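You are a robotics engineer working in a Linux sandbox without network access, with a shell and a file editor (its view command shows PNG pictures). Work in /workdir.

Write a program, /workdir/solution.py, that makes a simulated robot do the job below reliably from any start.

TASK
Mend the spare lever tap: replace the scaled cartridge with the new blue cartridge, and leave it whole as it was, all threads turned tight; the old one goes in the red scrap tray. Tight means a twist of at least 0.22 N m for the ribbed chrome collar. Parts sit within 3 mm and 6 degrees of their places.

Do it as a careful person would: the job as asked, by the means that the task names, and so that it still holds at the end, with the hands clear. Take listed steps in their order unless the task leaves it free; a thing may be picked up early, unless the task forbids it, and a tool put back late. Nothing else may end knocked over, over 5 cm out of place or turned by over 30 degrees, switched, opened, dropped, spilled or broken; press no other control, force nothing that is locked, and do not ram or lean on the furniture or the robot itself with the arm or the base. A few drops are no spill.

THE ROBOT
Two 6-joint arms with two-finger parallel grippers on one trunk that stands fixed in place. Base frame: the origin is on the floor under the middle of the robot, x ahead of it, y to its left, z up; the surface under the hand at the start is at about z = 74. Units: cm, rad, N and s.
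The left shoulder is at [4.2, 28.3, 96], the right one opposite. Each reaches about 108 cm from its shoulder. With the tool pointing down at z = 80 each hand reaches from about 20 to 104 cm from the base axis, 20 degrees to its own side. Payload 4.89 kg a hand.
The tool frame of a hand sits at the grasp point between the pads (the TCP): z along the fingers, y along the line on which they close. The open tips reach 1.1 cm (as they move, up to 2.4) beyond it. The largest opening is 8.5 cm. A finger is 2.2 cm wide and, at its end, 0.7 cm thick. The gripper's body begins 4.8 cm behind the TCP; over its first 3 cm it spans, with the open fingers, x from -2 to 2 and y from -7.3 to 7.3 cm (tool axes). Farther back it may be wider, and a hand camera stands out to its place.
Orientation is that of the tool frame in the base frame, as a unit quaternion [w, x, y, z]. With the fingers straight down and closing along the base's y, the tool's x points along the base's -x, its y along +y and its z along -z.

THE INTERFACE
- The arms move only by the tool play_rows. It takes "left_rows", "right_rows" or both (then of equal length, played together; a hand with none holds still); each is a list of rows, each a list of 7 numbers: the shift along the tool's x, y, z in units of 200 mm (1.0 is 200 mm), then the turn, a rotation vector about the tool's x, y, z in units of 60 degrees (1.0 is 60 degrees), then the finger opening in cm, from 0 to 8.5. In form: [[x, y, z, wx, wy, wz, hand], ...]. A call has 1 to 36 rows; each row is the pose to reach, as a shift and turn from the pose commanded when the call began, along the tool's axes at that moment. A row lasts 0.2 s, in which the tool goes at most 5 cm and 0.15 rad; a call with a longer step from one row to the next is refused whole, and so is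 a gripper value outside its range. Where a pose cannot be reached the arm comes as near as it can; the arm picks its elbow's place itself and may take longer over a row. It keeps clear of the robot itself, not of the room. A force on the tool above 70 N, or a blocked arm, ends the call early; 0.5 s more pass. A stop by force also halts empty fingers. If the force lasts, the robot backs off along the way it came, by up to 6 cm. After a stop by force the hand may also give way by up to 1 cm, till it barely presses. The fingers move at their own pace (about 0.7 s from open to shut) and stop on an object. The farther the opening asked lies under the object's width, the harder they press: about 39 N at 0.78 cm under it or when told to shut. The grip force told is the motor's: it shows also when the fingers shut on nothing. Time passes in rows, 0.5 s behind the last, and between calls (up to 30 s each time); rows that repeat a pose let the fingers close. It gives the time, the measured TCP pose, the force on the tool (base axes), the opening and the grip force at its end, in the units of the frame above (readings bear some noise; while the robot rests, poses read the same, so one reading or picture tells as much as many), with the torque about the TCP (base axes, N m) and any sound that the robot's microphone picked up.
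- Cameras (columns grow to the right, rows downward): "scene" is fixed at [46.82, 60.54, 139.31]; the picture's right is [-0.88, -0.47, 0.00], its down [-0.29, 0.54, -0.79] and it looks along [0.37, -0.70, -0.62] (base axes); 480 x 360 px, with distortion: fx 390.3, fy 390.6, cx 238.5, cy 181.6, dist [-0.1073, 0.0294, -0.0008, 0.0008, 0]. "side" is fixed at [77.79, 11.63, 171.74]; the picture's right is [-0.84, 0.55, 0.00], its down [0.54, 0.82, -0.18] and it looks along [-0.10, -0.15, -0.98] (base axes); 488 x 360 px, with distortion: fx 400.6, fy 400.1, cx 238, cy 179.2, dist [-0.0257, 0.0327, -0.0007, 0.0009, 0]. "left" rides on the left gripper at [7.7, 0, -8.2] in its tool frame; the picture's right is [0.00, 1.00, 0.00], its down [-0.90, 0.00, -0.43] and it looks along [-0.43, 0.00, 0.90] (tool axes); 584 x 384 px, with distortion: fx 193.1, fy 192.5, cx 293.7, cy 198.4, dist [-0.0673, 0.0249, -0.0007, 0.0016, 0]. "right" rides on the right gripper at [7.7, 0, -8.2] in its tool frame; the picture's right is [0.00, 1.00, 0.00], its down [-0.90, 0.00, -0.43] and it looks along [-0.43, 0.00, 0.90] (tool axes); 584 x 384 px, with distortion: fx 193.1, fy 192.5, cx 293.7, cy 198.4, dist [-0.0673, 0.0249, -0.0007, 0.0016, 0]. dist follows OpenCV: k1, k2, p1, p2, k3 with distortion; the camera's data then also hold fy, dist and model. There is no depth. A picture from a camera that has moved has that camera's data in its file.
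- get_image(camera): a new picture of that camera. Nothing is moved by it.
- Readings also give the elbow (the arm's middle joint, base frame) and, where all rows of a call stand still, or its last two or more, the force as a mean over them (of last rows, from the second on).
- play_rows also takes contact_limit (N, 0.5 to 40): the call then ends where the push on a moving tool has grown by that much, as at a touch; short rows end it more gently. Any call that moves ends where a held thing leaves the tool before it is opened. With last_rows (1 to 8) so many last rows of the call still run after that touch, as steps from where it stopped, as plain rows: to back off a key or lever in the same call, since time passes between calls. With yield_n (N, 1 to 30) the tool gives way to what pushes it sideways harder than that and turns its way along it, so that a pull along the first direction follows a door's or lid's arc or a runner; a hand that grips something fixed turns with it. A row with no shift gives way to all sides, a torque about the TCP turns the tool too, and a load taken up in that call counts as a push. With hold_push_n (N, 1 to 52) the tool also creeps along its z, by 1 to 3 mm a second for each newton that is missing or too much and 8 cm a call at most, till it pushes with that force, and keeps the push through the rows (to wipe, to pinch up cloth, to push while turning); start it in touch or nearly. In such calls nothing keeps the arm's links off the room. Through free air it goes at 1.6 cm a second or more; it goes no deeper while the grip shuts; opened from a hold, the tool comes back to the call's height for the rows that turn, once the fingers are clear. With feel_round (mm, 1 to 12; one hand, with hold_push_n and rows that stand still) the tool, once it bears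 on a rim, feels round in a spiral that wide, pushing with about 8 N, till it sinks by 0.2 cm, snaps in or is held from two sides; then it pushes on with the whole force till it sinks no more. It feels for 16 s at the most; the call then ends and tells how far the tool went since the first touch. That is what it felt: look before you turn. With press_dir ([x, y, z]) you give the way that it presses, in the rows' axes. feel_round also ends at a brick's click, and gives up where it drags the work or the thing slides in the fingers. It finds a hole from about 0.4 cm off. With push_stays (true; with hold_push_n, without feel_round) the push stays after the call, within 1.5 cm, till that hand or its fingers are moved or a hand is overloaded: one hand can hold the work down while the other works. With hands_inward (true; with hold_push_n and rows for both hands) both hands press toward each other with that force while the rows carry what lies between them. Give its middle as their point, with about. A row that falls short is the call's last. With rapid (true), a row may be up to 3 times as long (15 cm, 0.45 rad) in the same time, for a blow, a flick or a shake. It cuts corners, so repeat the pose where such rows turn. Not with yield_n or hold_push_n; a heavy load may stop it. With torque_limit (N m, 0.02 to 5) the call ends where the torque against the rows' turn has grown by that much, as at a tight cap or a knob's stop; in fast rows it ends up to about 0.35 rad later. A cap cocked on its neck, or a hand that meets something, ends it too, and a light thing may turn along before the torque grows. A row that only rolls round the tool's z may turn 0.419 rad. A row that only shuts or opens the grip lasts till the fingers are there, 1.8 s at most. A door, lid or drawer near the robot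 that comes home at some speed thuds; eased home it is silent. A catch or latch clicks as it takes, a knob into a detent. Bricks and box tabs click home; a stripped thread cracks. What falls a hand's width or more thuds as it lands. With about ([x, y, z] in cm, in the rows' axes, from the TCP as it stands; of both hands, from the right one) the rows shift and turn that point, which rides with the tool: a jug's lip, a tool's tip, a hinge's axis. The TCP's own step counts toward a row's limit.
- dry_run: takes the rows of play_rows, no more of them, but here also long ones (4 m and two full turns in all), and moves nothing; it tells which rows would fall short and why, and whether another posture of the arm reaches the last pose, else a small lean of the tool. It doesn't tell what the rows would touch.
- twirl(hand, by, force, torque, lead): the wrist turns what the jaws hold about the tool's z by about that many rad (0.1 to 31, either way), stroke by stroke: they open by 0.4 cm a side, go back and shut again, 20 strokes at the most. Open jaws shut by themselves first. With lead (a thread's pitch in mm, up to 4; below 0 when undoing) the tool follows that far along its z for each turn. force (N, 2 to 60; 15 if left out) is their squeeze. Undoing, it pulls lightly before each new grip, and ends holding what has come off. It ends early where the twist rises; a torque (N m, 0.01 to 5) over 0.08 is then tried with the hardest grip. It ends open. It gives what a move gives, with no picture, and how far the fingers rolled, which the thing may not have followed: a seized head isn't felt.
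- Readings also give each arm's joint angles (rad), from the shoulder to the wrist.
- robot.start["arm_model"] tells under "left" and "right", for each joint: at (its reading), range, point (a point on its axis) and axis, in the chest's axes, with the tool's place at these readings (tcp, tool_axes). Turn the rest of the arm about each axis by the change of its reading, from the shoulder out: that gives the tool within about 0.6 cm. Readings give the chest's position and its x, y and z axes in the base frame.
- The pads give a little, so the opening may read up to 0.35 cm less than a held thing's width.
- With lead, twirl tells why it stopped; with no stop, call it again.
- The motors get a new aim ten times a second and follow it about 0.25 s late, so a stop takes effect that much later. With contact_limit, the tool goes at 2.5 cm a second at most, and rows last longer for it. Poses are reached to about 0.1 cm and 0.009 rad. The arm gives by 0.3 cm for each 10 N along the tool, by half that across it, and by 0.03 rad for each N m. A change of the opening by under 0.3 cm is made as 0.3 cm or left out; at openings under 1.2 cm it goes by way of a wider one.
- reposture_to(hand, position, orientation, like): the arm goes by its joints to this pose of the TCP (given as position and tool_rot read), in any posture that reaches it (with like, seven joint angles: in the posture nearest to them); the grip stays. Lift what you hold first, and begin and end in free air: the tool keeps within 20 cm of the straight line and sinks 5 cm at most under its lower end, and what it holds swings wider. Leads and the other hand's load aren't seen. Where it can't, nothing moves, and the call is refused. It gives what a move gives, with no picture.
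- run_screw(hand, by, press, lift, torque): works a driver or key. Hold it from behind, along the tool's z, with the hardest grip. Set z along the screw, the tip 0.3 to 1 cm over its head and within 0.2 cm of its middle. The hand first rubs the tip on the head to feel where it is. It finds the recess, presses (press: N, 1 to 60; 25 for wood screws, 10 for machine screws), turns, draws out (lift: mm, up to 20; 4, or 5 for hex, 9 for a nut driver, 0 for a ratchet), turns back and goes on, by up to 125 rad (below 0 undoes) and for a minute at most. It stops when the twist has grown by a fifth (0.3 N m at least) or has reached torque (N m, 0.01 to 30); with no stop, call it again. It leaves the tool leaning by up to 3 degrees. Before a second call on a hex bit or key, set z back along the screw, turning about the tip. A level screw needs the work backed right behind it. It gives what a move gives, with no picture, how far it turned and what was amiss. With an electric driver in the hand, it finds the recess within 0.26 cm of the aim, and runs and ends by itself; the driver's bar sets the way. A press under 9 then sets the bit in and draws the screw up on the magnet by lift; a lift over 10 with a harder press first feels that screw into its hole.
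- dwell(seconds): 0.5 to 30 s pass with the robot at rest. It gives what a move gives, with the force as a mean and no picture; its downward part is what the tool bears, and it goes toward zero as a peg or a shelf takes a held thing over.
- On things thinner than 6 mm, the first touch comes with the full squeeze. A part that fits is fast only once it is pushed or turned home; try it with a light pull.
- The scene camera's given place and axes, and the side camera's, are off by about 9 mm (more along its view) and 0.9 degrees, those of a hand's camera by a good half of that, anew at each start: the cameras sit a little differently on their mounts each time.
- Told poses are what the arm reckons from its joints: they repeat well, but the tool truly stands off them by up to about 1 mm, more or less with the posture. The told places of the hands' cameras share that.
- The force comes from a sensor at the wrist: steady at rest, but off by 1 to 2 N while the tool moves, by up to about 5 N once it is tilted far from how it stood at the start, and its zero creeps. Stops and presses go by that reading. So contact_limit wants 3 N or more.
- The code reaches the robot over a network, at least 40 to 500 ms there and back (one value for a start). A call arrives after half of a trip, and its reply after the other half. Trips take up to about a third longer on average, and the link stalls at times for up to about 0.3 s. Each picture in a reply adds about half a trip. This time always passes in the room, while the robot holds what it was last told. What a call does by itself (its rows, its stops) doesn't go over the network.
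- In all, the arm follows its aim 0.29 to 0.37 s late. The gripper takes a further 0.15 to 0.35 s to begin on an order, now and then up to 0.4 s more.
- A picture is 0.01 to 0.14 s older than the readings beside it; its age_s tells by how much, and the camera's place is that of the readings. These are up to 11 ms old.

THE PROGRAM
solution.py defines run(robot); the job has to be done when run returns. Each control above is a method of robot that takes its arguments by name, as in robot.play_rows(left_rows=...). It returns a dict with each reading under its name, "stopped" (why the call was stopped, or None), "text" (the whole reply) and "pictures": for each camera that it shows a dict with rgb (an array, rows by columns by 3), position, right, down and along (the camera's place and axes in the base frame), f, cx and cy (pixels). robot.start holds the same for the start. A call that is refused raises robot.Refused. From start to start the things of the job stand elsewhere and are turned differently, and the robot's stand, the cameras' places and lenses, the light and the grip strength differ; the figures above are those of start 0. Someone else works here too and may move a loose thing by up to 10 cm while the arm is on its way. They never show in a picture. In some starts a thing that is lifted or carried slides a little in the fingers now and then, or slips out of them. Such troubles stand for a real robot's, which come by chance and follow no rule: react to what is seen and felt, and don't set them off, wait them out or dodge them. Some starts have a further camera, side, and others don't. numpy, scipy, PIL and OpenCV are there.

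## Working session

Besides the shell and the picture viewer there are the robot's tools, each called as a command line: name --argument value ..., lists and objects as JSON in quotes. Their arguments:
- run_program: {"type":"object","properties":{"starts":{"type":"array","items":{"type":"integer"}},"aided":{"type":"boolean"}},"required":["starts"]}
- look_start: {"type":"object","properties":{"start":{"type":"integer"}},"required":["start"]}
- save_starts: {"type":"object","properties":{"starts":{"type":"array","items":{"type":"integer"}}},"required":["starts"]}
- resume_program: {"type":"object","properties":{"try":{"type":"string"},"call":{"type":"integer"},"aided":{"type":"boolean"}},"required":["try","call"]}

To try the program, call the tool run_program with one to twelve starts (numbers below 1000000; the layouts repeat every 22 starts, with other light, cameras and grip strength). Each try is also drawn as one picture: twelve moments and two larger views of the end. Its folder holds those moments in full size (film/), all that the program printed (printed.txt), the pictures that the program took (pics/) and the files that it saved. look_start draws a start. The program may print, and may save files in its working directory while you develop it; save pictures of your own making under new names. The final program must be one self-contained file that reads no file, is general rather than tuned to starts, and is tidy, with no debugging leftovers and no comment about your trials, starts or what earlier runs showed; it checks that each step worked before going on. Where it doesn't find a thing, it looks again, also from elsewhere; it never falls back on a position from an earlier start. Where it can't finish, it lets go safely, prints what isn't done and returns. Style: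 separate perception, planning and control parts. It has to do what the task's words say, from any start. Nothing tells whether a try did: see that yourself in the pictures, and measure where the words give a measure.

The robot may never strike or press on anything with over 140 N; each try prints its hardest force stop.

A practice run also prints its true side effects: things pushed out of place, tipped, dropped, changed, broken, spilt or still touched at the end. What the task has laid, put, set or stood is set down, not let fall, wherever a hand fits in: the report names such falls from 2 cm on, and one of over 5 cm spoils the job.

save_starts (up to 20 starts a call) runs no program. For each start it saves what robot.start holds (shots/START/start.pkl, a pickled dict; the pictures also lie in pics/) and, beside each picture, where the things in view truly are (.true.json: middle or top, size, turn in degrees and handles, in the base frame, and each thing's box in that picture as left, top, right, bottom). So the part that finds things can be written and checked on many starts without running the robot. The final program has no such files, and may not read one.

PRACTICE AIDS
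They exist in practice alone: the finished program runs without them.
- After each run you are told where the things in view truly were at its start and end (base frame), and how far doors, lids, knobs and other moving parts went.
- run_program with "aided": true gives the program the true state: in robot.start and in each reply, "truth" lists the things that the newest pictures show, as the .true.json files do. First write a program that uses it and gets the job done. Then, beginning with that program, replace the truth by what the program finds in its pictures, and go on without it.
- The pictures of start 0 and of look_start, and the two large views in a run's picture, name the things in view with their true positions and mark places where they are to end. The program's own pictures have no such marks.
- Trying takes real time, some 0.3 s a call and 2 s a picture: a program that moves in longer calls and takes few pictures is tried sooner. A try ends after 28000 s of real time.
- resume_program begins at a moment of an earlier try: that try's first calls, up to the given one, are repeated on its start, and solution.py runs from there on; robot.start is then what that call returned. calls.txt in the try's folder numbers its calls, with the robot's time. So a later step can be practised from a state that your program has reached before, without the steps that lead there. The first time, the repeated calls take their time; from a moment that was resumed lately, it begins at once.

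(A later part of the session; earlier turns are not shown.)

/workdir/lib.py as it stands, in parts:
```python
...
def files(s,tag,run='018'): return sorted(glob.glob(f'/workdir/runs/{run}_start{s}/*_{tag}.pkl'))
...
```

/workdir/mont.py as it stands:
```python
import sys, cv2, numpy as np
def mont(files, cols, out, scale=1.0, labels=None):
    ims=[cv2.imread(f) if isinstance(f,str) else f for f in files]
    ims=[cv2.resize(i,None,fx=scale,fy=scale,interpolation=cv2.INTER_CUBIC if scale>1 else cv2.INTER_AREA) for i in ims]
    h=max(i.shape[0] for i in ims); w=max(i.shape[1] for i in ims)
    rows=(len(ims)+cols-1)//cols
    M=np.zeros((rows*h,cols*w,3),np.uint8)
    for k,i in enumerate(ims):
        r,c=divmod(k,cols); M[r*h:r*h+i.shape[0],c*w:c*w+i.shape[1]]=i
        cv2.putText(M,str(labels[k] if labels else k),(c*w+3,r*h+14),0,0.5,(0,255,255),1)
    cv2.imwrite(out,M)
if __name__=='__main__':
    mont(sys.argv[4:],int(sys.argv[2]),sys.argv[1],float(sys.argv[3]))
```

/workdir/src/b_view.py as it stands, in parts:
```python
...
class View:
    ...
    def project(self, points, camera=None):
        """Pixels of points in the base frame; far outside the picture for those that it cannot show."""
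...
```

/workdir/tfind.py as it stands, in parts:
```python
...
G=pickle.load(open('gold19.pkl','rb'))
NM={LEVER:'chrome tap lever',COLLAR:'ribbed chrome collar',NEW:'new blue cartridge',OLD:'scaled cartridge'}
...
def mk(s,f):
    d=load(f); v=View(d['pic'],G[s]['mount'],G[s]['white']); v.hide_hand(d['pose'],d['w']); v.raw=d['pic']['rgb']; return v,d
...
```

```bash
cd /workdir; cat old/src_proto/proto.py; cat lib.py gold.py tfind.py
```

```text
import pickle, time
NAMES={'lever':'chrome tap lever','collar':'ribbed chrome collar','old cartridge':'scaled cartridge','new cartridge':'new blue cartridge','tap':'spare lever tap','tray':'scrap tray'}
np.set_printoptions(suppress=True,precision=2)
class P:
    def __init__(s,robot):
        s.robot=robot; s.T={}; s.n=0
        s.upd(robot.start)
    def upd(s,r):
        for t in r.get('truth',[]): s.T[t['name']]=t
        return r
    def snap(s,tag,cam=None):
        a=s.arm
        r=s.upd(s.robot.get_image(camera=cam or a.side))
        s.n+=1
        pic=dict(r['pictures'][cam or a.side])
        pickle.dump(dict(pic=pic,pose=a.pose,w=a.width,truth=dict(s.T),side=a.side),open('%02d_%s.pkl'%(s.n,tag),'wb'))
    def tp(s,name):
        t=s.T[NAMES[name]]; c=np.array(t['centre']); R=turn(z=rad(t['yaw']-90))
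        if name=='lever': return placed(R,c)@shift(-3.35,0,-1.55)
        if name=='collar': return placed(R,c)@shift(0,0,-1.4)
        return placed(R@turn(y=rad(t['tilt'])),c)@shift(0,0,-3.05)
    def st(s,name):
        t=s.T.get(NAMES[name]); return t and (t['centre'],t['yaw'],t['tilt'])
    def log(s,tag,name=None):
        a=s.arm; print(tag,a.position,'w',a.width,'F',a.force,'Tz %.2f'%a.torque[2],'STOP' if a.stopped else '',s.st(name) if name else '')
    def go(s,goal,exact=False):
        w=s.pl.way(s.arm.aim,goal,max(s.arm.width,0.5),s.load)
        if w is None: raise Trouble('no way to %s from %s'%(goal[:3,3],s.arm.aim[:3,3]))
        s.arm.glide(w,step=2.0 if s.load else 3.0,exact=exact)
    def take(s,name):
        s.load=(name,inverse(s.arm.pose)@s.w.parts.pop(name))
    def check(s,tag):
        name,held=s.load
        s.snap(tag); D=inverse(s.arm.pose@held)@s.tp(name)
        c=np.array([3.35,0,1.55]) if name=='lever' else np.array([0,0,1.4 if name=='collar' else 3.05])
        d=apply(s.tp(name),c)-apply(s.arm.pose@held,c)
        if np.linalg.norm(d)>0.2 or abs(s.T[NAMES[name]]['tilt']-np.degrees(tilt_of(s.arm.pose@held)))>2: print('EVENT slide',tag,d,s.st(name),'w',s.arm.width)
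        if s.arm.width<1 or np.linalg.norm(d)>3:
            for k in range(2):
                s.snap('lost','scene')
            print('EVENT drop',tag,s.st(name),s.stop); raise Trouble('dropped')
        return d
    def setdown(s,goal):
        name,held=s.load; a=s.arm
        s.go(raised(goal,2)); s.check('before_set'); a.tare()
        a.touch(raised(goal,-0.4),4); s.log('set',name)
        s.w.parts[name]=a.pose@held; s.load=None
        a.fingers(a.width+2); a.line(raised(a.aim,4 if name!='old cartridge' else 5)); s.snap('set_'+name[:3]); print('  now',s.st(name))
    def pull(s,name,h):
        a=s.arm; fs=[]
        if name=='lever': a.line(raised(a.aim,h),step=1.5); s.log('pulled','lever'); return
        a.line(raised(a.aim,1.25),step=0.4); s.log('pull',name)
        a.line(raised(a.aim,h-1.25),step=0.5)
    def spot(s,name):
        best=None; w=s.w
        G=inverse(s.load[1])
        for u in np.arange(-9,9.1,3):
            for v in np.arange(-27,27.1,3):
              for yaw in ((0,np.pi/2,-np.pi/2) if name=='lever' else (0,)):
                T=w.tap@pose((u,v,0),(0,0,yaw))
                if name=='lever':
                    e=apply(pose((u,v,0),(0,0,yaw)),[8.8,0,0])
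                    if e[0]>10.5 or abs(e[1])>30: continue
                g=T@G
                if s.arm.kin.spare([g,raised(g,9)])<1: continue
                if abs(u)<6 and abs(v+19)<7: continue
                sp=part_spheres(name); pts=apply(T,sp[:,:3])
                r=min(min((q.distance(pts)-sp[:,3]).min() for q in w.solids(('table',))), s.pl.room([g],7.0,None,('table',))[0])
                sc=min(r,5)-0.05*np.hypot(u,v)-0.3*abs(yaw)
                if best is None or sc>best[0]: best=(sc,g,u,v,yaw,r)
        print('spot',name,best[2:]); return best[1]
    def pick(s,name,G,opening):
        a=s.arm
        for k in range(3):
            T=s.tp(name); s.w.parts[name]=T; g=G(T)
            a.fingers(8.5); s.go(g@shift(z=-6)); s.snap('pre_'+name[:3])
            if gap(T,s.tp(name))[0]>0.3 or gap(T,s.tp(name))[1]>0.1: print('EVENT moved far',name,T[:3,3],s.st(name)); continue
            a.fingers(opening); a.tare(); a.touch(g,6,0.5); s.snap('at_'+name[:3])
            if gap(T,s.tp(name))[0]>0.3 or gap(T,s.tp(name))[1]>0.1: print('EVENT moved near',name,T[:3,3],s.st(name)); a.line(g@shift(z=-6)); continue
            a.fingers(0); s.snap('grip_'+name[:3]); s.w.parts[name]=s.tp(name); s.take(name); s.log('grip',name)
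            a.line(raised(a.aim,2),step=0.5); s.check('lifted_'+name[:3]); return
    def do(s):
        robot=s.robot; w=s.w=World(); s.load=None
        c=s.T['ribbed chrome collar']; w.tap=pose((*c['centre'][:2],75.1),(0,0,rad(c['yaw']-90))); tap=w.tap
        w.tray=tap@shift(0,-19,0); w.ring=tap@shift(2,14.5,0)
        for n in ('lever','collar','old cartridge'): w.parts[n]=tap@shift(z=SEAT[n])
        w.parts['new cartridge']=s.tp('new cartridge')
        arms={k:Arm(robot,k) for k in ('left','right')}
        ax=tap[:3,3]
        def sc(k):
            kin=arms[k].kin; return min(kin.spare(kin.rolled(ax+[0,0,19],0)),1.5)+(0.5 if (k=='right')==(tap[1,1]<0) else 0)
        side=max(arms,key=sc); a=s.arm=arms[side]; o=arms['left' if side=='right' else 'right']; kin=a.kin
        s.pl=Planner(kin,w); print('side',side,[sc(k) for k in arms])
        sg=1 if o.side=='left' else -1
        o.glide([placed(o.aim,(o.position[0],o.position[1],max(110,o.position[2]))),tool_pose((45,sg*45,112),np.pi)])
        s.go(kin.rolled((58,-sg*8,112),0,rad(20))); s.snap('survey'); s.snap('survey_scene','scene')
        yaw=yaw_of(tap); 
        for k,(roll,tilt,dx,h) in enumerate([(0,0,-3,22),(0,0,-2,17.5),(0,rad(20),0,18),(rad(50),0,-1,17.5),(rad(-50),0,-1,17.5),(rad(140),0,-1,17.5)]):
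            hd=kin.heading(ax); T=kin.rolled(ax+[dx*np.cos(hd),dx*np.sin(hd),h],0,tilt)
            T=T@turn(z=roll+wrap(yaw_of(T@FLIP)-np.pi))
            try: s.go(T); s.snap('cal')
            except Trouble as e: print('cal',k,e)
        gy=0 if abs(wrap(yaw-np.pi))<1 else np.pi
        def axial(T,h,y=gy): return T@shift(z=h)@turn(z=y)@FLIP
        # lever
        g=axial(w.parts['lever'],2.45); s.go(raised(g,4),True); a.fingers(6.5); a.tare(); a.touch(g,6,0.5); a.fingers(0); s.snap('grip_lever_tap'); s.log('grip','lever'); s.take('lever')
        s.pull('lever',3.0); s.check('off_lever'); s.setdown(s.spot('lever'))
        # collar
        a.fingers(7); g=kin.rolled(ax+[0,0,SEAT['collar']+2.4],2.7); s.go(raised(axial(w.parts['collar'],2.4),5)); s.snap('collar_tap'); s.go(raised(g,5),True); a.tare(); a.touch(g,6,0.5); a.fingers(0); s.log('grip','collar')
        turned=0
        for k,ang in enumerate([5.4,5.4,5.4,2.0,0.6,0.6,0.6,0.6]):
            a.roll(-ang,ang/2/np.pi*THREAD_PITCH,step=0.41); turned+=ang
            if turned>16:
                z=a.position[2]; a.line(raised(a.aim,0.25),rest=1); s.log('test %.2f'%(turned/2/np.pi),'collar')
                if a.position[2]-z>0.15 and a.force[2]>-3: break
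                a.line(raised(a.aim,-0.25),rest=0)
            if k<3: a.fingers(6.2); a.roll(ang,step=0.41); a.fingers(0)
        else: raise Trouble('collar stuck')
        s.snap('free_col'); w.parts['collar']=s.tp('collar'); s.take('collar')
        a.line(raised(a.aim,5.5),step=0.7); s.check('off_collar')
        a.glide([kin.rolled(a.position,0)]); s.setdown(s.spot('collar'))
        # old
        best=None
        for tilt in (0,5,10,15,20,25,30):
            g=kin.rolled(ax+[0,0,SEAT['old cartridge']+4.75+1.1*np.sin(rad(tilt))],0,rad(tilt))
            hd=kin.heading(ax); tray=s.tp_tray()
            d=apply(w.tray,[0,0,0]); d[:2]-=1.5*np.array([np.cos(hd),np.sin(hd)])
            g2=placed(g,d+[0,0,TRAY_FLOOR+0.3+g[2,3]-75.1-SEAT['old cartridge']])
            if kin.spare([g2,raised(g2,6)])>0.5: break
        print('old tilt',tilt)
        a.fingers(5.5); s.go(raised(g,5),True); s.snap('old_tap'); a.tare(); a.touch(g,6,0.5); a.fingers(0); s.snap('grip_old'); s.log('grip','old cartridge'); s.take('old cartridge')
        s.pull('old cartridge',3.8); s.check('off_old'); s.setdown(g2); s.tp_tray()
        # new
        def G(T):
            best=None
            for tilt in (0,5,10,15,20,25,30,35):
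                g=kin.rolled(apply(T,[0,0,3.7]),0,rad(tilt)); held=inverse(g)@T
                ins=placed(turn(z=yaw_of(T)),ax+[0,0,9.5])@inverse(held)
                if s.pl.fits([g,g@shift(z=-6),raised(g,2)],5.5,None,('new cartridge',)) and kin.spare([ins,raised(ins,1)])>0.4: print('new tilt',tilt); return g
            raise Trouble('no grasp')
        s.pick('new cartridge',G,5.5); held=s.load[1]; y=yaw_of(a.pose@held)
        ins=placed(turn(z=y),ax+[0,0,10.0])@inverse(held); s.go(ins,True); d=s.check('over_new'); 
        a.line(shift(-d[0],-d[1],0)@a.aim); a.tare()
        a.touch(raised(a.aim,-2.5),4); s.log('touch','new cartridge')
        a.line(placed(a.aim,(*a.aim[:2,3],ins[2,3]-2.3-d[2])),step=0.2,rest=2); s.snap('half_new'); s.log('half','new cartridge')
        s.load=None; a.fingers(5.5); a.line(raised(a.aim,5)); s.snap('half_new2'); print(' now',s.st('new cartridge'))
        T=s.tp('new cartridge'); w.parts['new cartridge']=T; err=wrap(yaw_of(T)-yaw)
        g=kin.rolled(ax+[0,0,T[2,3]-75.1+4.75],-err/2); s.go(raised(g,4),True); a.tare(); a.touch(g,6,0.5); a.fingers(0)
        a.roll(err,step=0.1); s.snap('turned_new'); s.log('turned','new cartridge')
        a.press(28,12); s.snap('home_new'); s.log('home','new cartridge'); a.line(raised(a.pose,0)); a.fingers(5.5); a.line(raised(a.aim,5)); s.snap('home_new2'); print(' now',s.st('new cartridge'))
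        w.parts['new cartridge']=tap@shift(z=SEAT['new cartridge'])
        # collar on
        s.pick('collar',lambda T: kin.rolled(apply(T,[0,0,2.4]),0),7)
        s.go(kin.rolled(ax+[0,0,16.5],0),True); d=s.check('over_col'); a.line(shift(*(ax-s.tp('collar')[:3,3])[:2],0)@a.aim); a.tare()
        a.touch(raised(a.aim,-7),4,0.4); s.snap('on_col'); s.log('touch','collar'); s.load=None
        a.press(5,4); a.roll(1.0,-0.025,step=0.1); s.log('start','collar')
        a.fingers(6.2); a.glide([kin.rolled(ax+[0,0,a.aim[2,3]-75.1],-2.7)]);
        for k in range(3):
            a.fingers(0); a.roll(5.0,-5/2/np.pi*THREAD_PITCH,step=0.41,torque_limit=0.2); s.log('stroke','collar'); a.fingers(6.2); a.roll(-5,step=0.41)
        r=a.twirl(25,force=30,lead=1.5,torque=0.4); s.snap('tight'); s.log(r['text'].split('\n')[-2:][0][:5]+str(r['stopped']),'collar')
        a.fingers(0); tz=[]
        for k in range(4):
            a.roll(0.008); tz.append(round(a.torque[2],2))
            if tz[-1]>0.45: break
        print('tight',tz); a.aim=a.pose.copy(); a.fingers(7); a.line(raised(a.aim,5)); w.parts['collar']=tap@shift(z=SEAT['collar']); s.snap('tight2'); print(' now',s.st('collar'),s.st('new cartridge'),s.st('tap'))
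        # lever on
        s.pick('lever',lambda T: axial(T,2.45),6.5)
        g=axial(tap@shift(z=SEAT['lever']),2.45); s.go(raised(g,3),True); d=s.check('over_lev')
        L=s.tp('lever'); a.line(shift(*(ax-L[:3,3])[:2],0)@a.aim@turn(z=wrap(yaw_of(L)-yaw_of(s.tp('new cartridge'))))); a.tare()
        a.touch(raised(a.aim,-3.2),4); s.log('touch','lever'); s.snap('on_lev')
        for f in (10,20,30,40):
            a.press(f,8); s.log('press','lever')
        a.line(a.pose); a.line(raised(a.aim,0.15),rest=2); s.log('pull','lever'); a.line(raised(a.aim,-0.15))
        s.load=None; a.fingers(6.5); a.line(raised(a.aim,5)); s.snap('end')
    def tp_tray(s):
        t=s.T['scrap tray']; T=pose((*t['top'][:2],75.1),(0,0,rad(t['yaw']-90)))
        if gap(T,s.w.tray)[0]>0.3: print('EVENT tray moved',t)
        s.w.tray=T
def run(robot):
    p=P(robot); old=robot.play_rows; p.stop=None
    def pr(**k):
        r=old(**k); p.upd(r)
        x=[l for l in r['text'].split('\n') if not l.startswith(('left_','right_','chest','time','right joints','left joints','stopped in row','mean'))]
        if x: print('   text',x)
        if r['stopped'] and 'force on the tool changed' not in r['stopped']: print('   stop',r['stopped'],r['time']); p.stop=r['stopped']
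        return r
    class W:
        def __getattr__(s,k): return pr if k=='play_rows' else getattr(robot,k)
    p.robot=W()
    try: p.do()
    except Trouble as e: print('TROUBLE',e)
import glob, os, pickle, time
for _f in ['a_head','a_parts']+sorted(os.path.basename(f)[:-3] for f in glob.glob('/workdir/src/b_*.py') if 'b_view' not in f and 0)+['b_view']+[x for x in ['b_bench','b_shape','b_find'] if os.path.exists(f'/workdir/src/{x}.py')]+['c_plan']:
    exec(compile(open(f'/workdir/src/{_f}.py').read(),f'/workdir/src/{_f}.py','exec'))
from mont import mont
from pk import load, bgr, gam
np.set_printoptions(suppress=True,precision=3,linewidth=200)
S18=[0,1,2,3,4,5,6,7,8,9,10,16]
def files(s,tag,run='018'): return sorted(glob.glob(f'/workdir/runs/{run}_start{s}/*_{tag}.pkl'))
def true_tap(d):
    c=d['truth']['ribbed chrome collar']; return pose((*c['centre'][:2],75.1),(0,0,rad(c['yaw']-90)))
from lib import *
import sys
run=sys.argv[1]; out={}
for dname in sorted(glob.glob(f'runs/{run}_start*')):
    s=int(dname.split('start')[1])
    D=[load(f) for t in ('survey','cal') for f in files(s,t,run)]; true=true_tap(D[1])
    white=table_tint(View(D[0]['pic'])); V=[View(d['pic'],white=white) for d in D]
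    t=time.time(); board=find_board(V[0]); mount=np.eye(4)
    if board[:3,0]@true[:3,0]<0: board=board@turn(z=np.pi)
    for reach in (14,5): mount,board,_,_=calibrate(V,mount,board,None,reach)
    tap=board@shift(2,0,0)
    for reach in (3,2): mount,board,tap,m=calibrate(V,mount,board,tap,reach)
    e=inverse(true)@tap
    print(s,len(m)//2,'%.2f'%m.std(),'tap',e[:3,3],'%.2f'%np.degrees(yaw_of(e)),'m',mount[:3,3])
    out[s]=dict(mount=mount,white=white,board=board,tap=tap,true=true)
pickle.dump(out,open(f'gold{int(run)}.pkl','wb'))
from lib import *
import sys
G=pickle.load(open('gold19.pkl','rb'))
NM={LEVER:'chrome tap lever',COLLAR:'ribbed chrome collar',NEW:'new blue cartridge',OLD:'scaled cartridge'}
CEN={LEVER:(3.35,0,1.55),COLLAR:(0,0,1.4),NEW:(0,0,3.05),OLD:(0,0,3.05)}
def mk(s,f):
    d=load(f); v=View(d['pic'],G[s]['mount'],G[s]['white']); v.hide_hand(d['pose'],d['w']); v.raw=d['pic']['rgb']; return v,d
def zoom(v,name,T,c,size=240):
    c=v.project(c); k=1.6; M=np.array([[-k,0,size/2+k*c[0]],[0,-k,size/2+k*c[1]]])
    im=gam(cv2.warpAffine(v.raw[:,:,::-1].copy(),M,(size,size),flags=cv2.INTER_CUBIC),0.7).copy()
    if T is not None:
        for q in SHAPES[name].outline(v,T)[1][::2]@M[:,:2].T+M[:,2]: cv2.circle(im,(int(round(q[0])),int(round(q[1]))),0,(0,255,255),-1)
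    return im
def one(s):
    g=G[s]; b=Bench(); b.board=g['board']; b.tap=g['tap']; b.tray=b.tap@shift(0,-19,0); out=[]
    v,d=mk(s,files(s,'cal','019')[0]); b.ring=best_rectangle(v,tan,b.board@shift(z=1.1),32,(2.2,2.2),1,0.25,[0])[0]; b.ring=raised(b.ring,-1.1)
    b.parts={n:b.seat(n) for n in (LEVER,COLLAR,OLD)}
    t=d['truth'][NM[NEW]]; b.parts[NEW]=placed(np.eye(4),np.array(t['centre'])-[0,0,3.1])
    for n in (LEVER,COLLAR,OLD,NEW):
        b.parts.pop(n); F=files(s,'far_'+n[:3],'019'); N=files(s,'near_'+n[:3],'019')
        if not F or not N: break
        V=[mk(s,f) for f in F]; W=[mk(s,f) for f in N]; t=W[-1][1]['truth'][NM[n]]; c=np.array(t['centre'])+g['tap'][:3,3]-g['true'][:3,3]
        t0=time.time(); T,sh,cv=find_loose(n,[v for v,_ in V],b,V[0][1]['pose'][:3,3],25); t1=time.time()
        T2,sh2,cv2_=find_loose(n,[v for v,_ in W],b,c,6)
        def err(T): return 'none' if T is None else 'd %.2f tilt %4.0f'%(np.linalg.norm(apply(T,CEN[n])-c),np.degrees(tilt_of(T))-t['tilt'])
        bad=T2 is None or np.linalg.norm(apply(T2,CEN[n])-c)>0.3 or abs(np.degrees(tilt_of(T2))-t['tilt'])>6
        print('%2d %s tilt %3d | far(%d) %s sh %.2f cv %.2f %.1fs | near(%d) %s sh %.2f cv %.2f %s'%(s,n[:3],t['tilt'],len(V),err(T),sh,cv,t1-t0,len(W),err(T2),sh2,cv2_,'BAD'*int(bad)),flush=True)
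        if bad: out+=[(zoom(v,n,T2,c),f'{s} {n[:3]}') for v,_ in W]
        b.parts[n]=T2 if not bad else placed(np.eye(4),c-[0,0,1.5])
    return out
if __name__=='__main__':
    from multiprocessing import Pool
    cv2.setNumThreads(1)
    R=sum(Pool(2).map(one,[int(a) for a in sys.argv[1:]] or sorted(G),1),[])
    if R: mont([r[0] for r in R],8,'v/a.png',1,[r[1] for r in R])
```

```bash
cd /workdir; grep -n "bar_between\|^def make_shapes\|^def outline_scores" src/b_shape.py src/b_find.py; cat mont.py pk.py; ls shots | head -30; OMP_NUM_THREADS=1 timeout 550 python tfind.py
```

```text
src/b_shape.py:125:def make_shapes():
src/b_shape.py:222:def bar_between(start, end, half):
src/b_shape.py:228:def make_shapes():
src/b_shape.py:239:         bar_between((1.0, 2.18), (3.4, 2.62), (0.19, 0.865)), bar_between((3.3, 2.6), (8.75, 2.89), (0.19, 0.865))],
src/b_find.py:1:def outline_scores(shape, view, T, frame, motions, solids):
import sys, cv2, numpy as np
def mont(files, cols, out, scale=1.0, labels=None):
    ims=[cv2.imread(f) if isinstance(f,str) else f for f in files]
    ims=[cv2.resize(i,None,fx=scale,fy=scale,interpolation=cv2.INTER_CUBIC if scale>1 else cv2.INTER_AREA) for i in ims]
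    h=max(i.shape[0] for i in ims); w=max(i.shape[1] for i in ims)
    rows=(len(ims)+cols-1)//cols
    M=np.zeros((rows*h,cols*w,3),np.uint8)
    for k,i in enumerate(ims):
        r,c=divmod(k,cols); M[r*h:r*h+i.shape[0],c*w:c*w+i.shape[1]]=i
        cv2.putText(M,str(labels[k] if labels else k),(c*w+3,r*h+14),0,0.5,(0,255,255),1)
    cv2.imwrite(out,M)
if __name__=='__main__':
    mont(sys.argv[4:],int(sys.argv[2]),sys.argv[1],float(sys.argv[3]))
import pickle, sys, cv2, numpy as np
from mont import mont
def load(f): return pickle.load(open(f,'rb'))
def bgr(f,crop=None,rot=True):
    im=load(f)['pic']['rgb'][:,:,::-1]
    if crop: im=im[crop[1]:crop[3],crop[0]:crop[2]]
    return np.ascontiguousarray(im[::-1,::-1] if rot else im)
def gam(im,g=0.7): return (255*(im/255.)**g).astype(np.uint8)
0
1
10
11
12
13
14
15
16
17
18
19
2
20
21
3
4
5
6
7
8
9
 2 lev tilt  90 | far(2) d 0.76 tilt    0 sh 0.39 cv 0.37 4.3s | near(2) d 0.29 tilt    5 sh 0.36 cv 0.41 
 1 lev tilt 165 | far(2) d 0.11 tilt   -3 sh 0.57 cv 0.99 4.4s | near(2) d 0.19 tilt   -3 sh 0.46 cv 0.71 
 1 col tilt 180 | far(2) d 0.09 tilt   -0 sh 0.60 cv 0.60 1.6s | near(2) d 0.08 tilt   -0 sh 0.55 cv 0.57 
 2 col tilt 180 | far(2) d 0.10 tilt   -0 sh 0.63 cv 0.64 1.8s | near(2) d 0.07 tilt   -0 sh 0.58 cv 0.62 
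 2 old tilt  90 | far(2) none sh 0.00 cv 0.00 0.0s | near(2) none sh 0.00 cv 0.00 BAD
 2 new tilt  90 | far(2) d 0.06 tilt   -0 sh 0.84 cv 0.61 0.6s | near(2) d 0.10 tilt   -0 sh 0.78 cv 0.65 
 1 old tilt  90 | far(2) d 0.07 tilt   -1 sh 0.73 cv 0.21 0.8s | near(2) d 0.03 tilt    1 sh 0.67 cv 0.29 
 1 new tilt   7 | far(2) none sh 0.00 cv 0.00 0.0s | near(2) d 0.73 tilt   -0 sh 0.41 cv 0.05 BAD
 3 lev tilt  90 | far(2) d 13.47 tilt   76 sh 0.39 cv 0.55 4.3s | near(2) d 0.75 tilt   86 sh 0.34 cv 0.75 BAD
 5 lev tilt   0 | far(2) d 0.06 tilt    0 sh 0.63 cv 0.99 4.2s | near(2) d 0.03 tilt    0 sh 0.64 cv 0.95 
 3 col tilt 180 | far(2) d 0.07 tilt   -0 sh 0.63 cv 0.54 1.9s | near(2) d 0.04 tilt   -0 sh 0.65 cv 0.50 
 5 col tilt  22 | far(2) d 1.30 tilt   63 sh 0.45 cv 0.72 1.9s | near(2) d 0.95 tilt   70 sh 0.40 cv 0.71 BAD
 3 old tilt  84 | far(2) d 0.10 tilt    2 sh 0.75 cv 0.37 0.8s | near(2) d 0.03 tilt    0 sh 0.74 cv 0.33 
 5 old tilt  90 | far(2) d 0.10 tilt   -1 sh 0.71 cv 0.17 0.8s | near(2) d 0.05 tilt   -0 sh 0.70 cv 0.29 
 3 new tilt  89 | far(2) d 0.14 tilt    0 sh 0.84 cv 0.73 0.6s | near(2) d 0.07 tilt   -0 sh 0.84 cv 0.69 
 5 new tilt  90 | far(2) d 0.09 tilt   -1 sh 0.81 cv 0.61 0.6s | near(2) d 0.08 tilt    0 sh 0.88 cv 0.64 
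 6 lev tilt 177 | far(2) d 0.13 tilt   -0 sh 0.65 cv 1.14 4.2s | near(2) d 0.35 tilt    1 sh 0.59 cv 1.14 BAD
 8 lev tilt  90 | far(2) d 4.35 tilt  -78 sh 0.44 cv 0.66 4.3s | near(2) d 0.29 tilt  -17 sh 0.42 cv 0.52 BAD
 8 col tilt   0 | far(2) d 0.72 tilt   92 sh 0.35 cv 0.88 1.6s | near(2) d 0.50 tilt   74 sh 0.31 cv 0.85 BAD
 8 old tilt  90 | far(2) d 0.05 tilt    1 sh 0.59 cv 0.12 0.7s | near(2) d 0.02 tilt    0 sh 0.68 cv 0.30 
 9 lev tilt 177 | far(2) d 0.84 tilt    3 sh 0.45 cv 0.70 4.4s | near(2) d 0.14 tilt   -1 sh 0.61 cv 1.00 
 8 new tilt  90 | far(2) d 0.05 tilt   -1 sh 0.83 cv 0.80 0.6s | near(2) d 0.04 tilt   -1 sh 0.82 cv 0.76 
 9 col tilt   0 | far(2) d 0.63 tilt   82 sh 0.50 cv 0.88 1.7s | near(2) d 0.85 tilt   97 sh 0.44 cv 0.86 BAD
 9 old tilt   7 | far(2) none sh 0.00 cv 0.00 0.0s | near(2) d 0.13 tilt    0 sh 0.73 cv 0.09 
 9 new tilt 114 | far(2) d 0.02 tilt    0 sh 0.83 cv 0.80 0.6s | near(2) d 0.09 tilt   -0 sh 0.84 cv 0.76 
10 lev tilt  24 | far(2) d 0.42 tilt   -3 sh 0.49 cv 0.61 4.7s | near(2) d 0.54 tilt   -3 sh 0.45 cv 0.74 BAD
10 col tilt  90 | far(2) d 0.56 tilt   -6 sh 0.50 cv 0.58 1.7s | near(2) d 1.08 tilt   18 sh 0.40 cv 0.61 BAD
11 lev tilt   0 | far(2) d 0.16 tilt    0 sh 0.51 cv 0.93 4.6s | near(2) d 0.09 tilt    4 sh 0.53 cv 0.74 
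10 old tilt  90 | far(2) d 0.10 tilt    1 sh 0.72 cv 0.12 0.6s | near(2) d 0.09 tilt    1 sh 0.70 cv 0.21 
10 new tilt  90 | far(2) d 0.07 tilt   -1 sh 0.84 cv 0.60 0.6s | near(2) d 0.05 tilt   -1 sh 0.77 cv 0.59 
11 col tilt 154 | far(2) d 0.47 tilt  -70 sh 0.44 cv 0.86 1.8s | near(2) d 0.84 tilt  -67 sh 0.36 cv 0.72 BAD
11 old tilt  90 | far(2) d 0.08 tilt   -0 sh 0.71 cv 0.16 0.8s | near(2) d 0.06 tilt    0 sh 0.65 cv 0.23 
11 new tilt  90 | far(2) d 2.87 tilt  -10 sh 0.76 cv 0.47 0.6s | near(2) d 0.04 tilt    0 sh 0.73 cv 0.48 
12 lev tilt   0 | far(2) d 0.26 tilt    7 sh 0.56 cv 0.77 4.5s | near(2) d 0.10 tilt    0 sh 0.53 cv 0.67 
12 col tilt 180 | far(2) d 0.11 tilt   -0 sh 0.68 cv 0.27 1.8s | near(2) d 0.09 tilt   -0 sh 0.65 cv 0.49 
12 old tilt  90 | far(2) d 0.09 tilt   -0 sh 0.68 cv -0.00 0.6s | near(2) d 0.08 tilt   -0 sh 0.69 cv 0.06 
14 lev tilt   0 | far(2) d 0.26 tilt    7 sh 0.51 cv 0.83 4.4s | near(2) d 0.11 tilt    0 sh 0.51 cv 0.75 
14 col tilt   0 | far(2) d 0.35 tilt   91 sh 0.38 cv 0.90 1.5s | near(2) d 0.46 tilt   81 sh 0.36 cv 0.87 BAD
14 old tilt   7 | far(2) d 0.04 tilt    0 sh 0.69 cv -0.02 0.5s | near(2) d 0.08 tilt    0 sh 0.66 cv 0.12 
```

View /workdir/v/a.png

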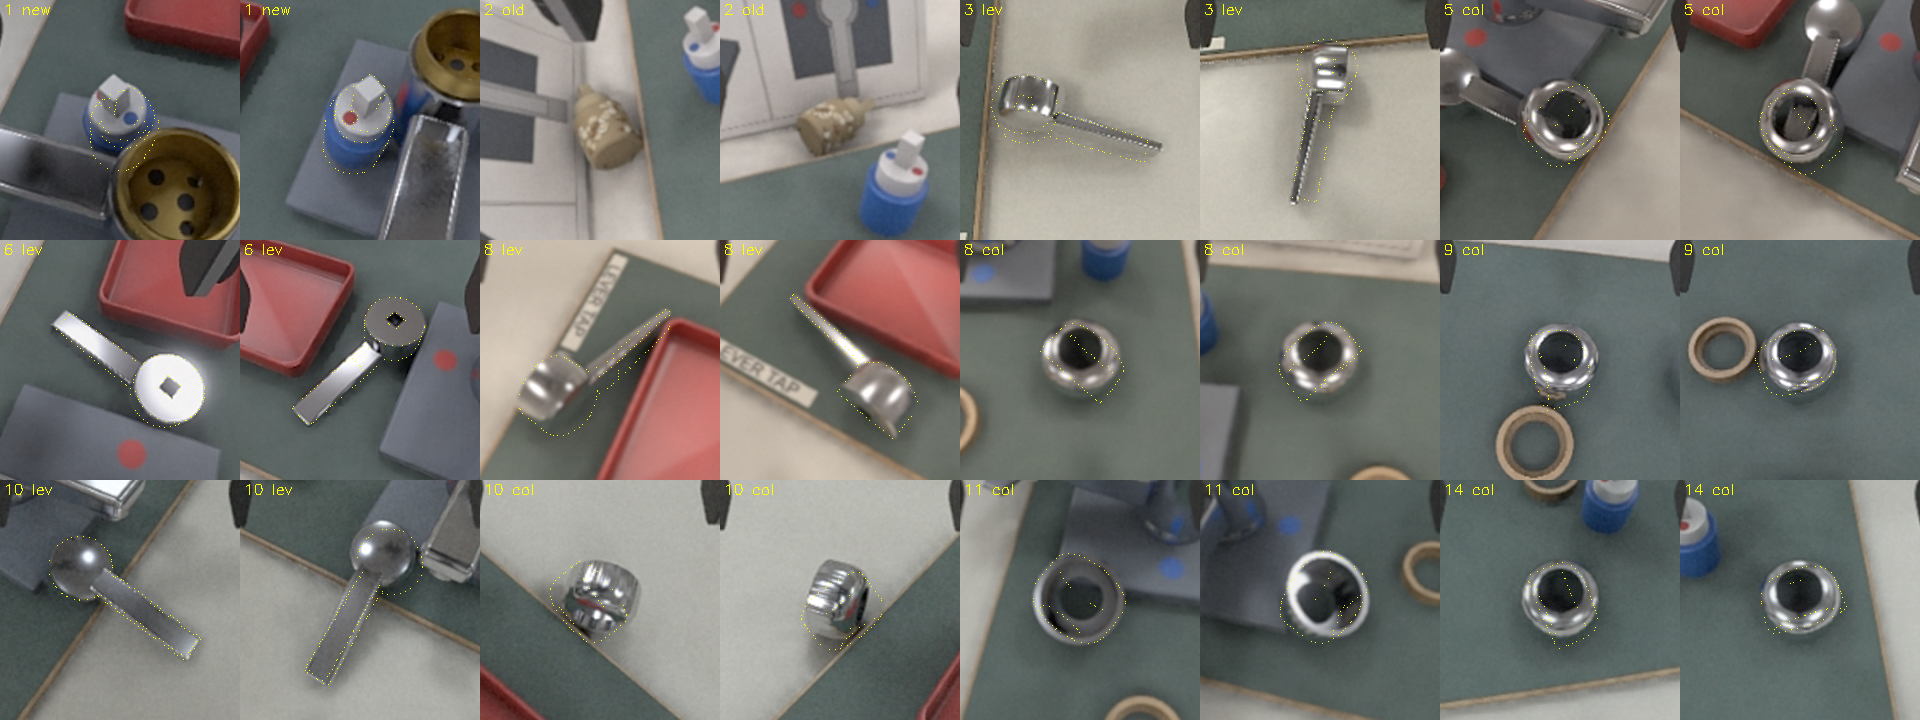

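```bash
cd /workdir; sed -i '220,$d' src/b_shape.py; tail -5 src/b_shape.py; cat > t3.py <<'E'
from tfind import *
for s in (1,2,3,5,8,9,10,11,12,14):
    g=G[s]
    v,d=mk(s,files(s,'near_old','019')[0]); t=d['truth'][NM[OLD]]; c=np.array(t['centre'])+g['tap'][:3,3]-g['true'][:3,3]
    p=v.project(c); w=v.colour[int(p[1])-9:int(p[1])+9,int(p[0])-9:int(p[0])+9].reshape(-1,3)
    print(s,'r',np.percentile(w[:,1],[20,50,80]),'b',np.percentile(w[:,2],[20,50,80]),'L',np.exp(np.median(w[:,0])).round())
E
python t3.py
```

```text
            weighted = slopes.T * (0.4 * trust)
            step += np.linalg.solve(weighted @ slopes + stiffness, weighted @ rest - stiffness @ (motion + step))
        motion += step
        share = np.max(strengths * np.exp(-0.5 * ((offsets - (slopes @ step)[:, None]) / 0.7) ** 2), 1).mean()
    return moved(T, frame, motion), float(share)
1 r [0.05 0.08 0.11] b [-0.214 -0.176 -0.14 ] L 104.0
2 r [0.057 0.095 0.117] b [-0.219 -0.191 -0.143] L 120.0
3 r [0.051 0.091 0.113] b [-0.227 -0.193 -0.149] L 105.0
5 r [0.059 0.102 0.12 ] b [-0.229 -0.198 -0.136] L 97.0
8 r [0.059 0.086 0.112] b [-0.223 -0.2   -0.159] L 118.0
9 r [0.02  0.069 0.079] b [-0.193 -0.176 -0.013] L 81.0
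10 r [0.05  0.09  0.113] b [-0.218 -0.19  -0.125] L 92.0
11 r [0.058 0.071 0.098] b [-0.207 -0.182 -0.164] L 86.0
12 r [0.061 0.105 0.116] b [-0.216 -0.199 -0.116] L 129.0
14 r [0.073 0.096 0.231] b [-0.198 -0.179 -0.146] L 96.0
```

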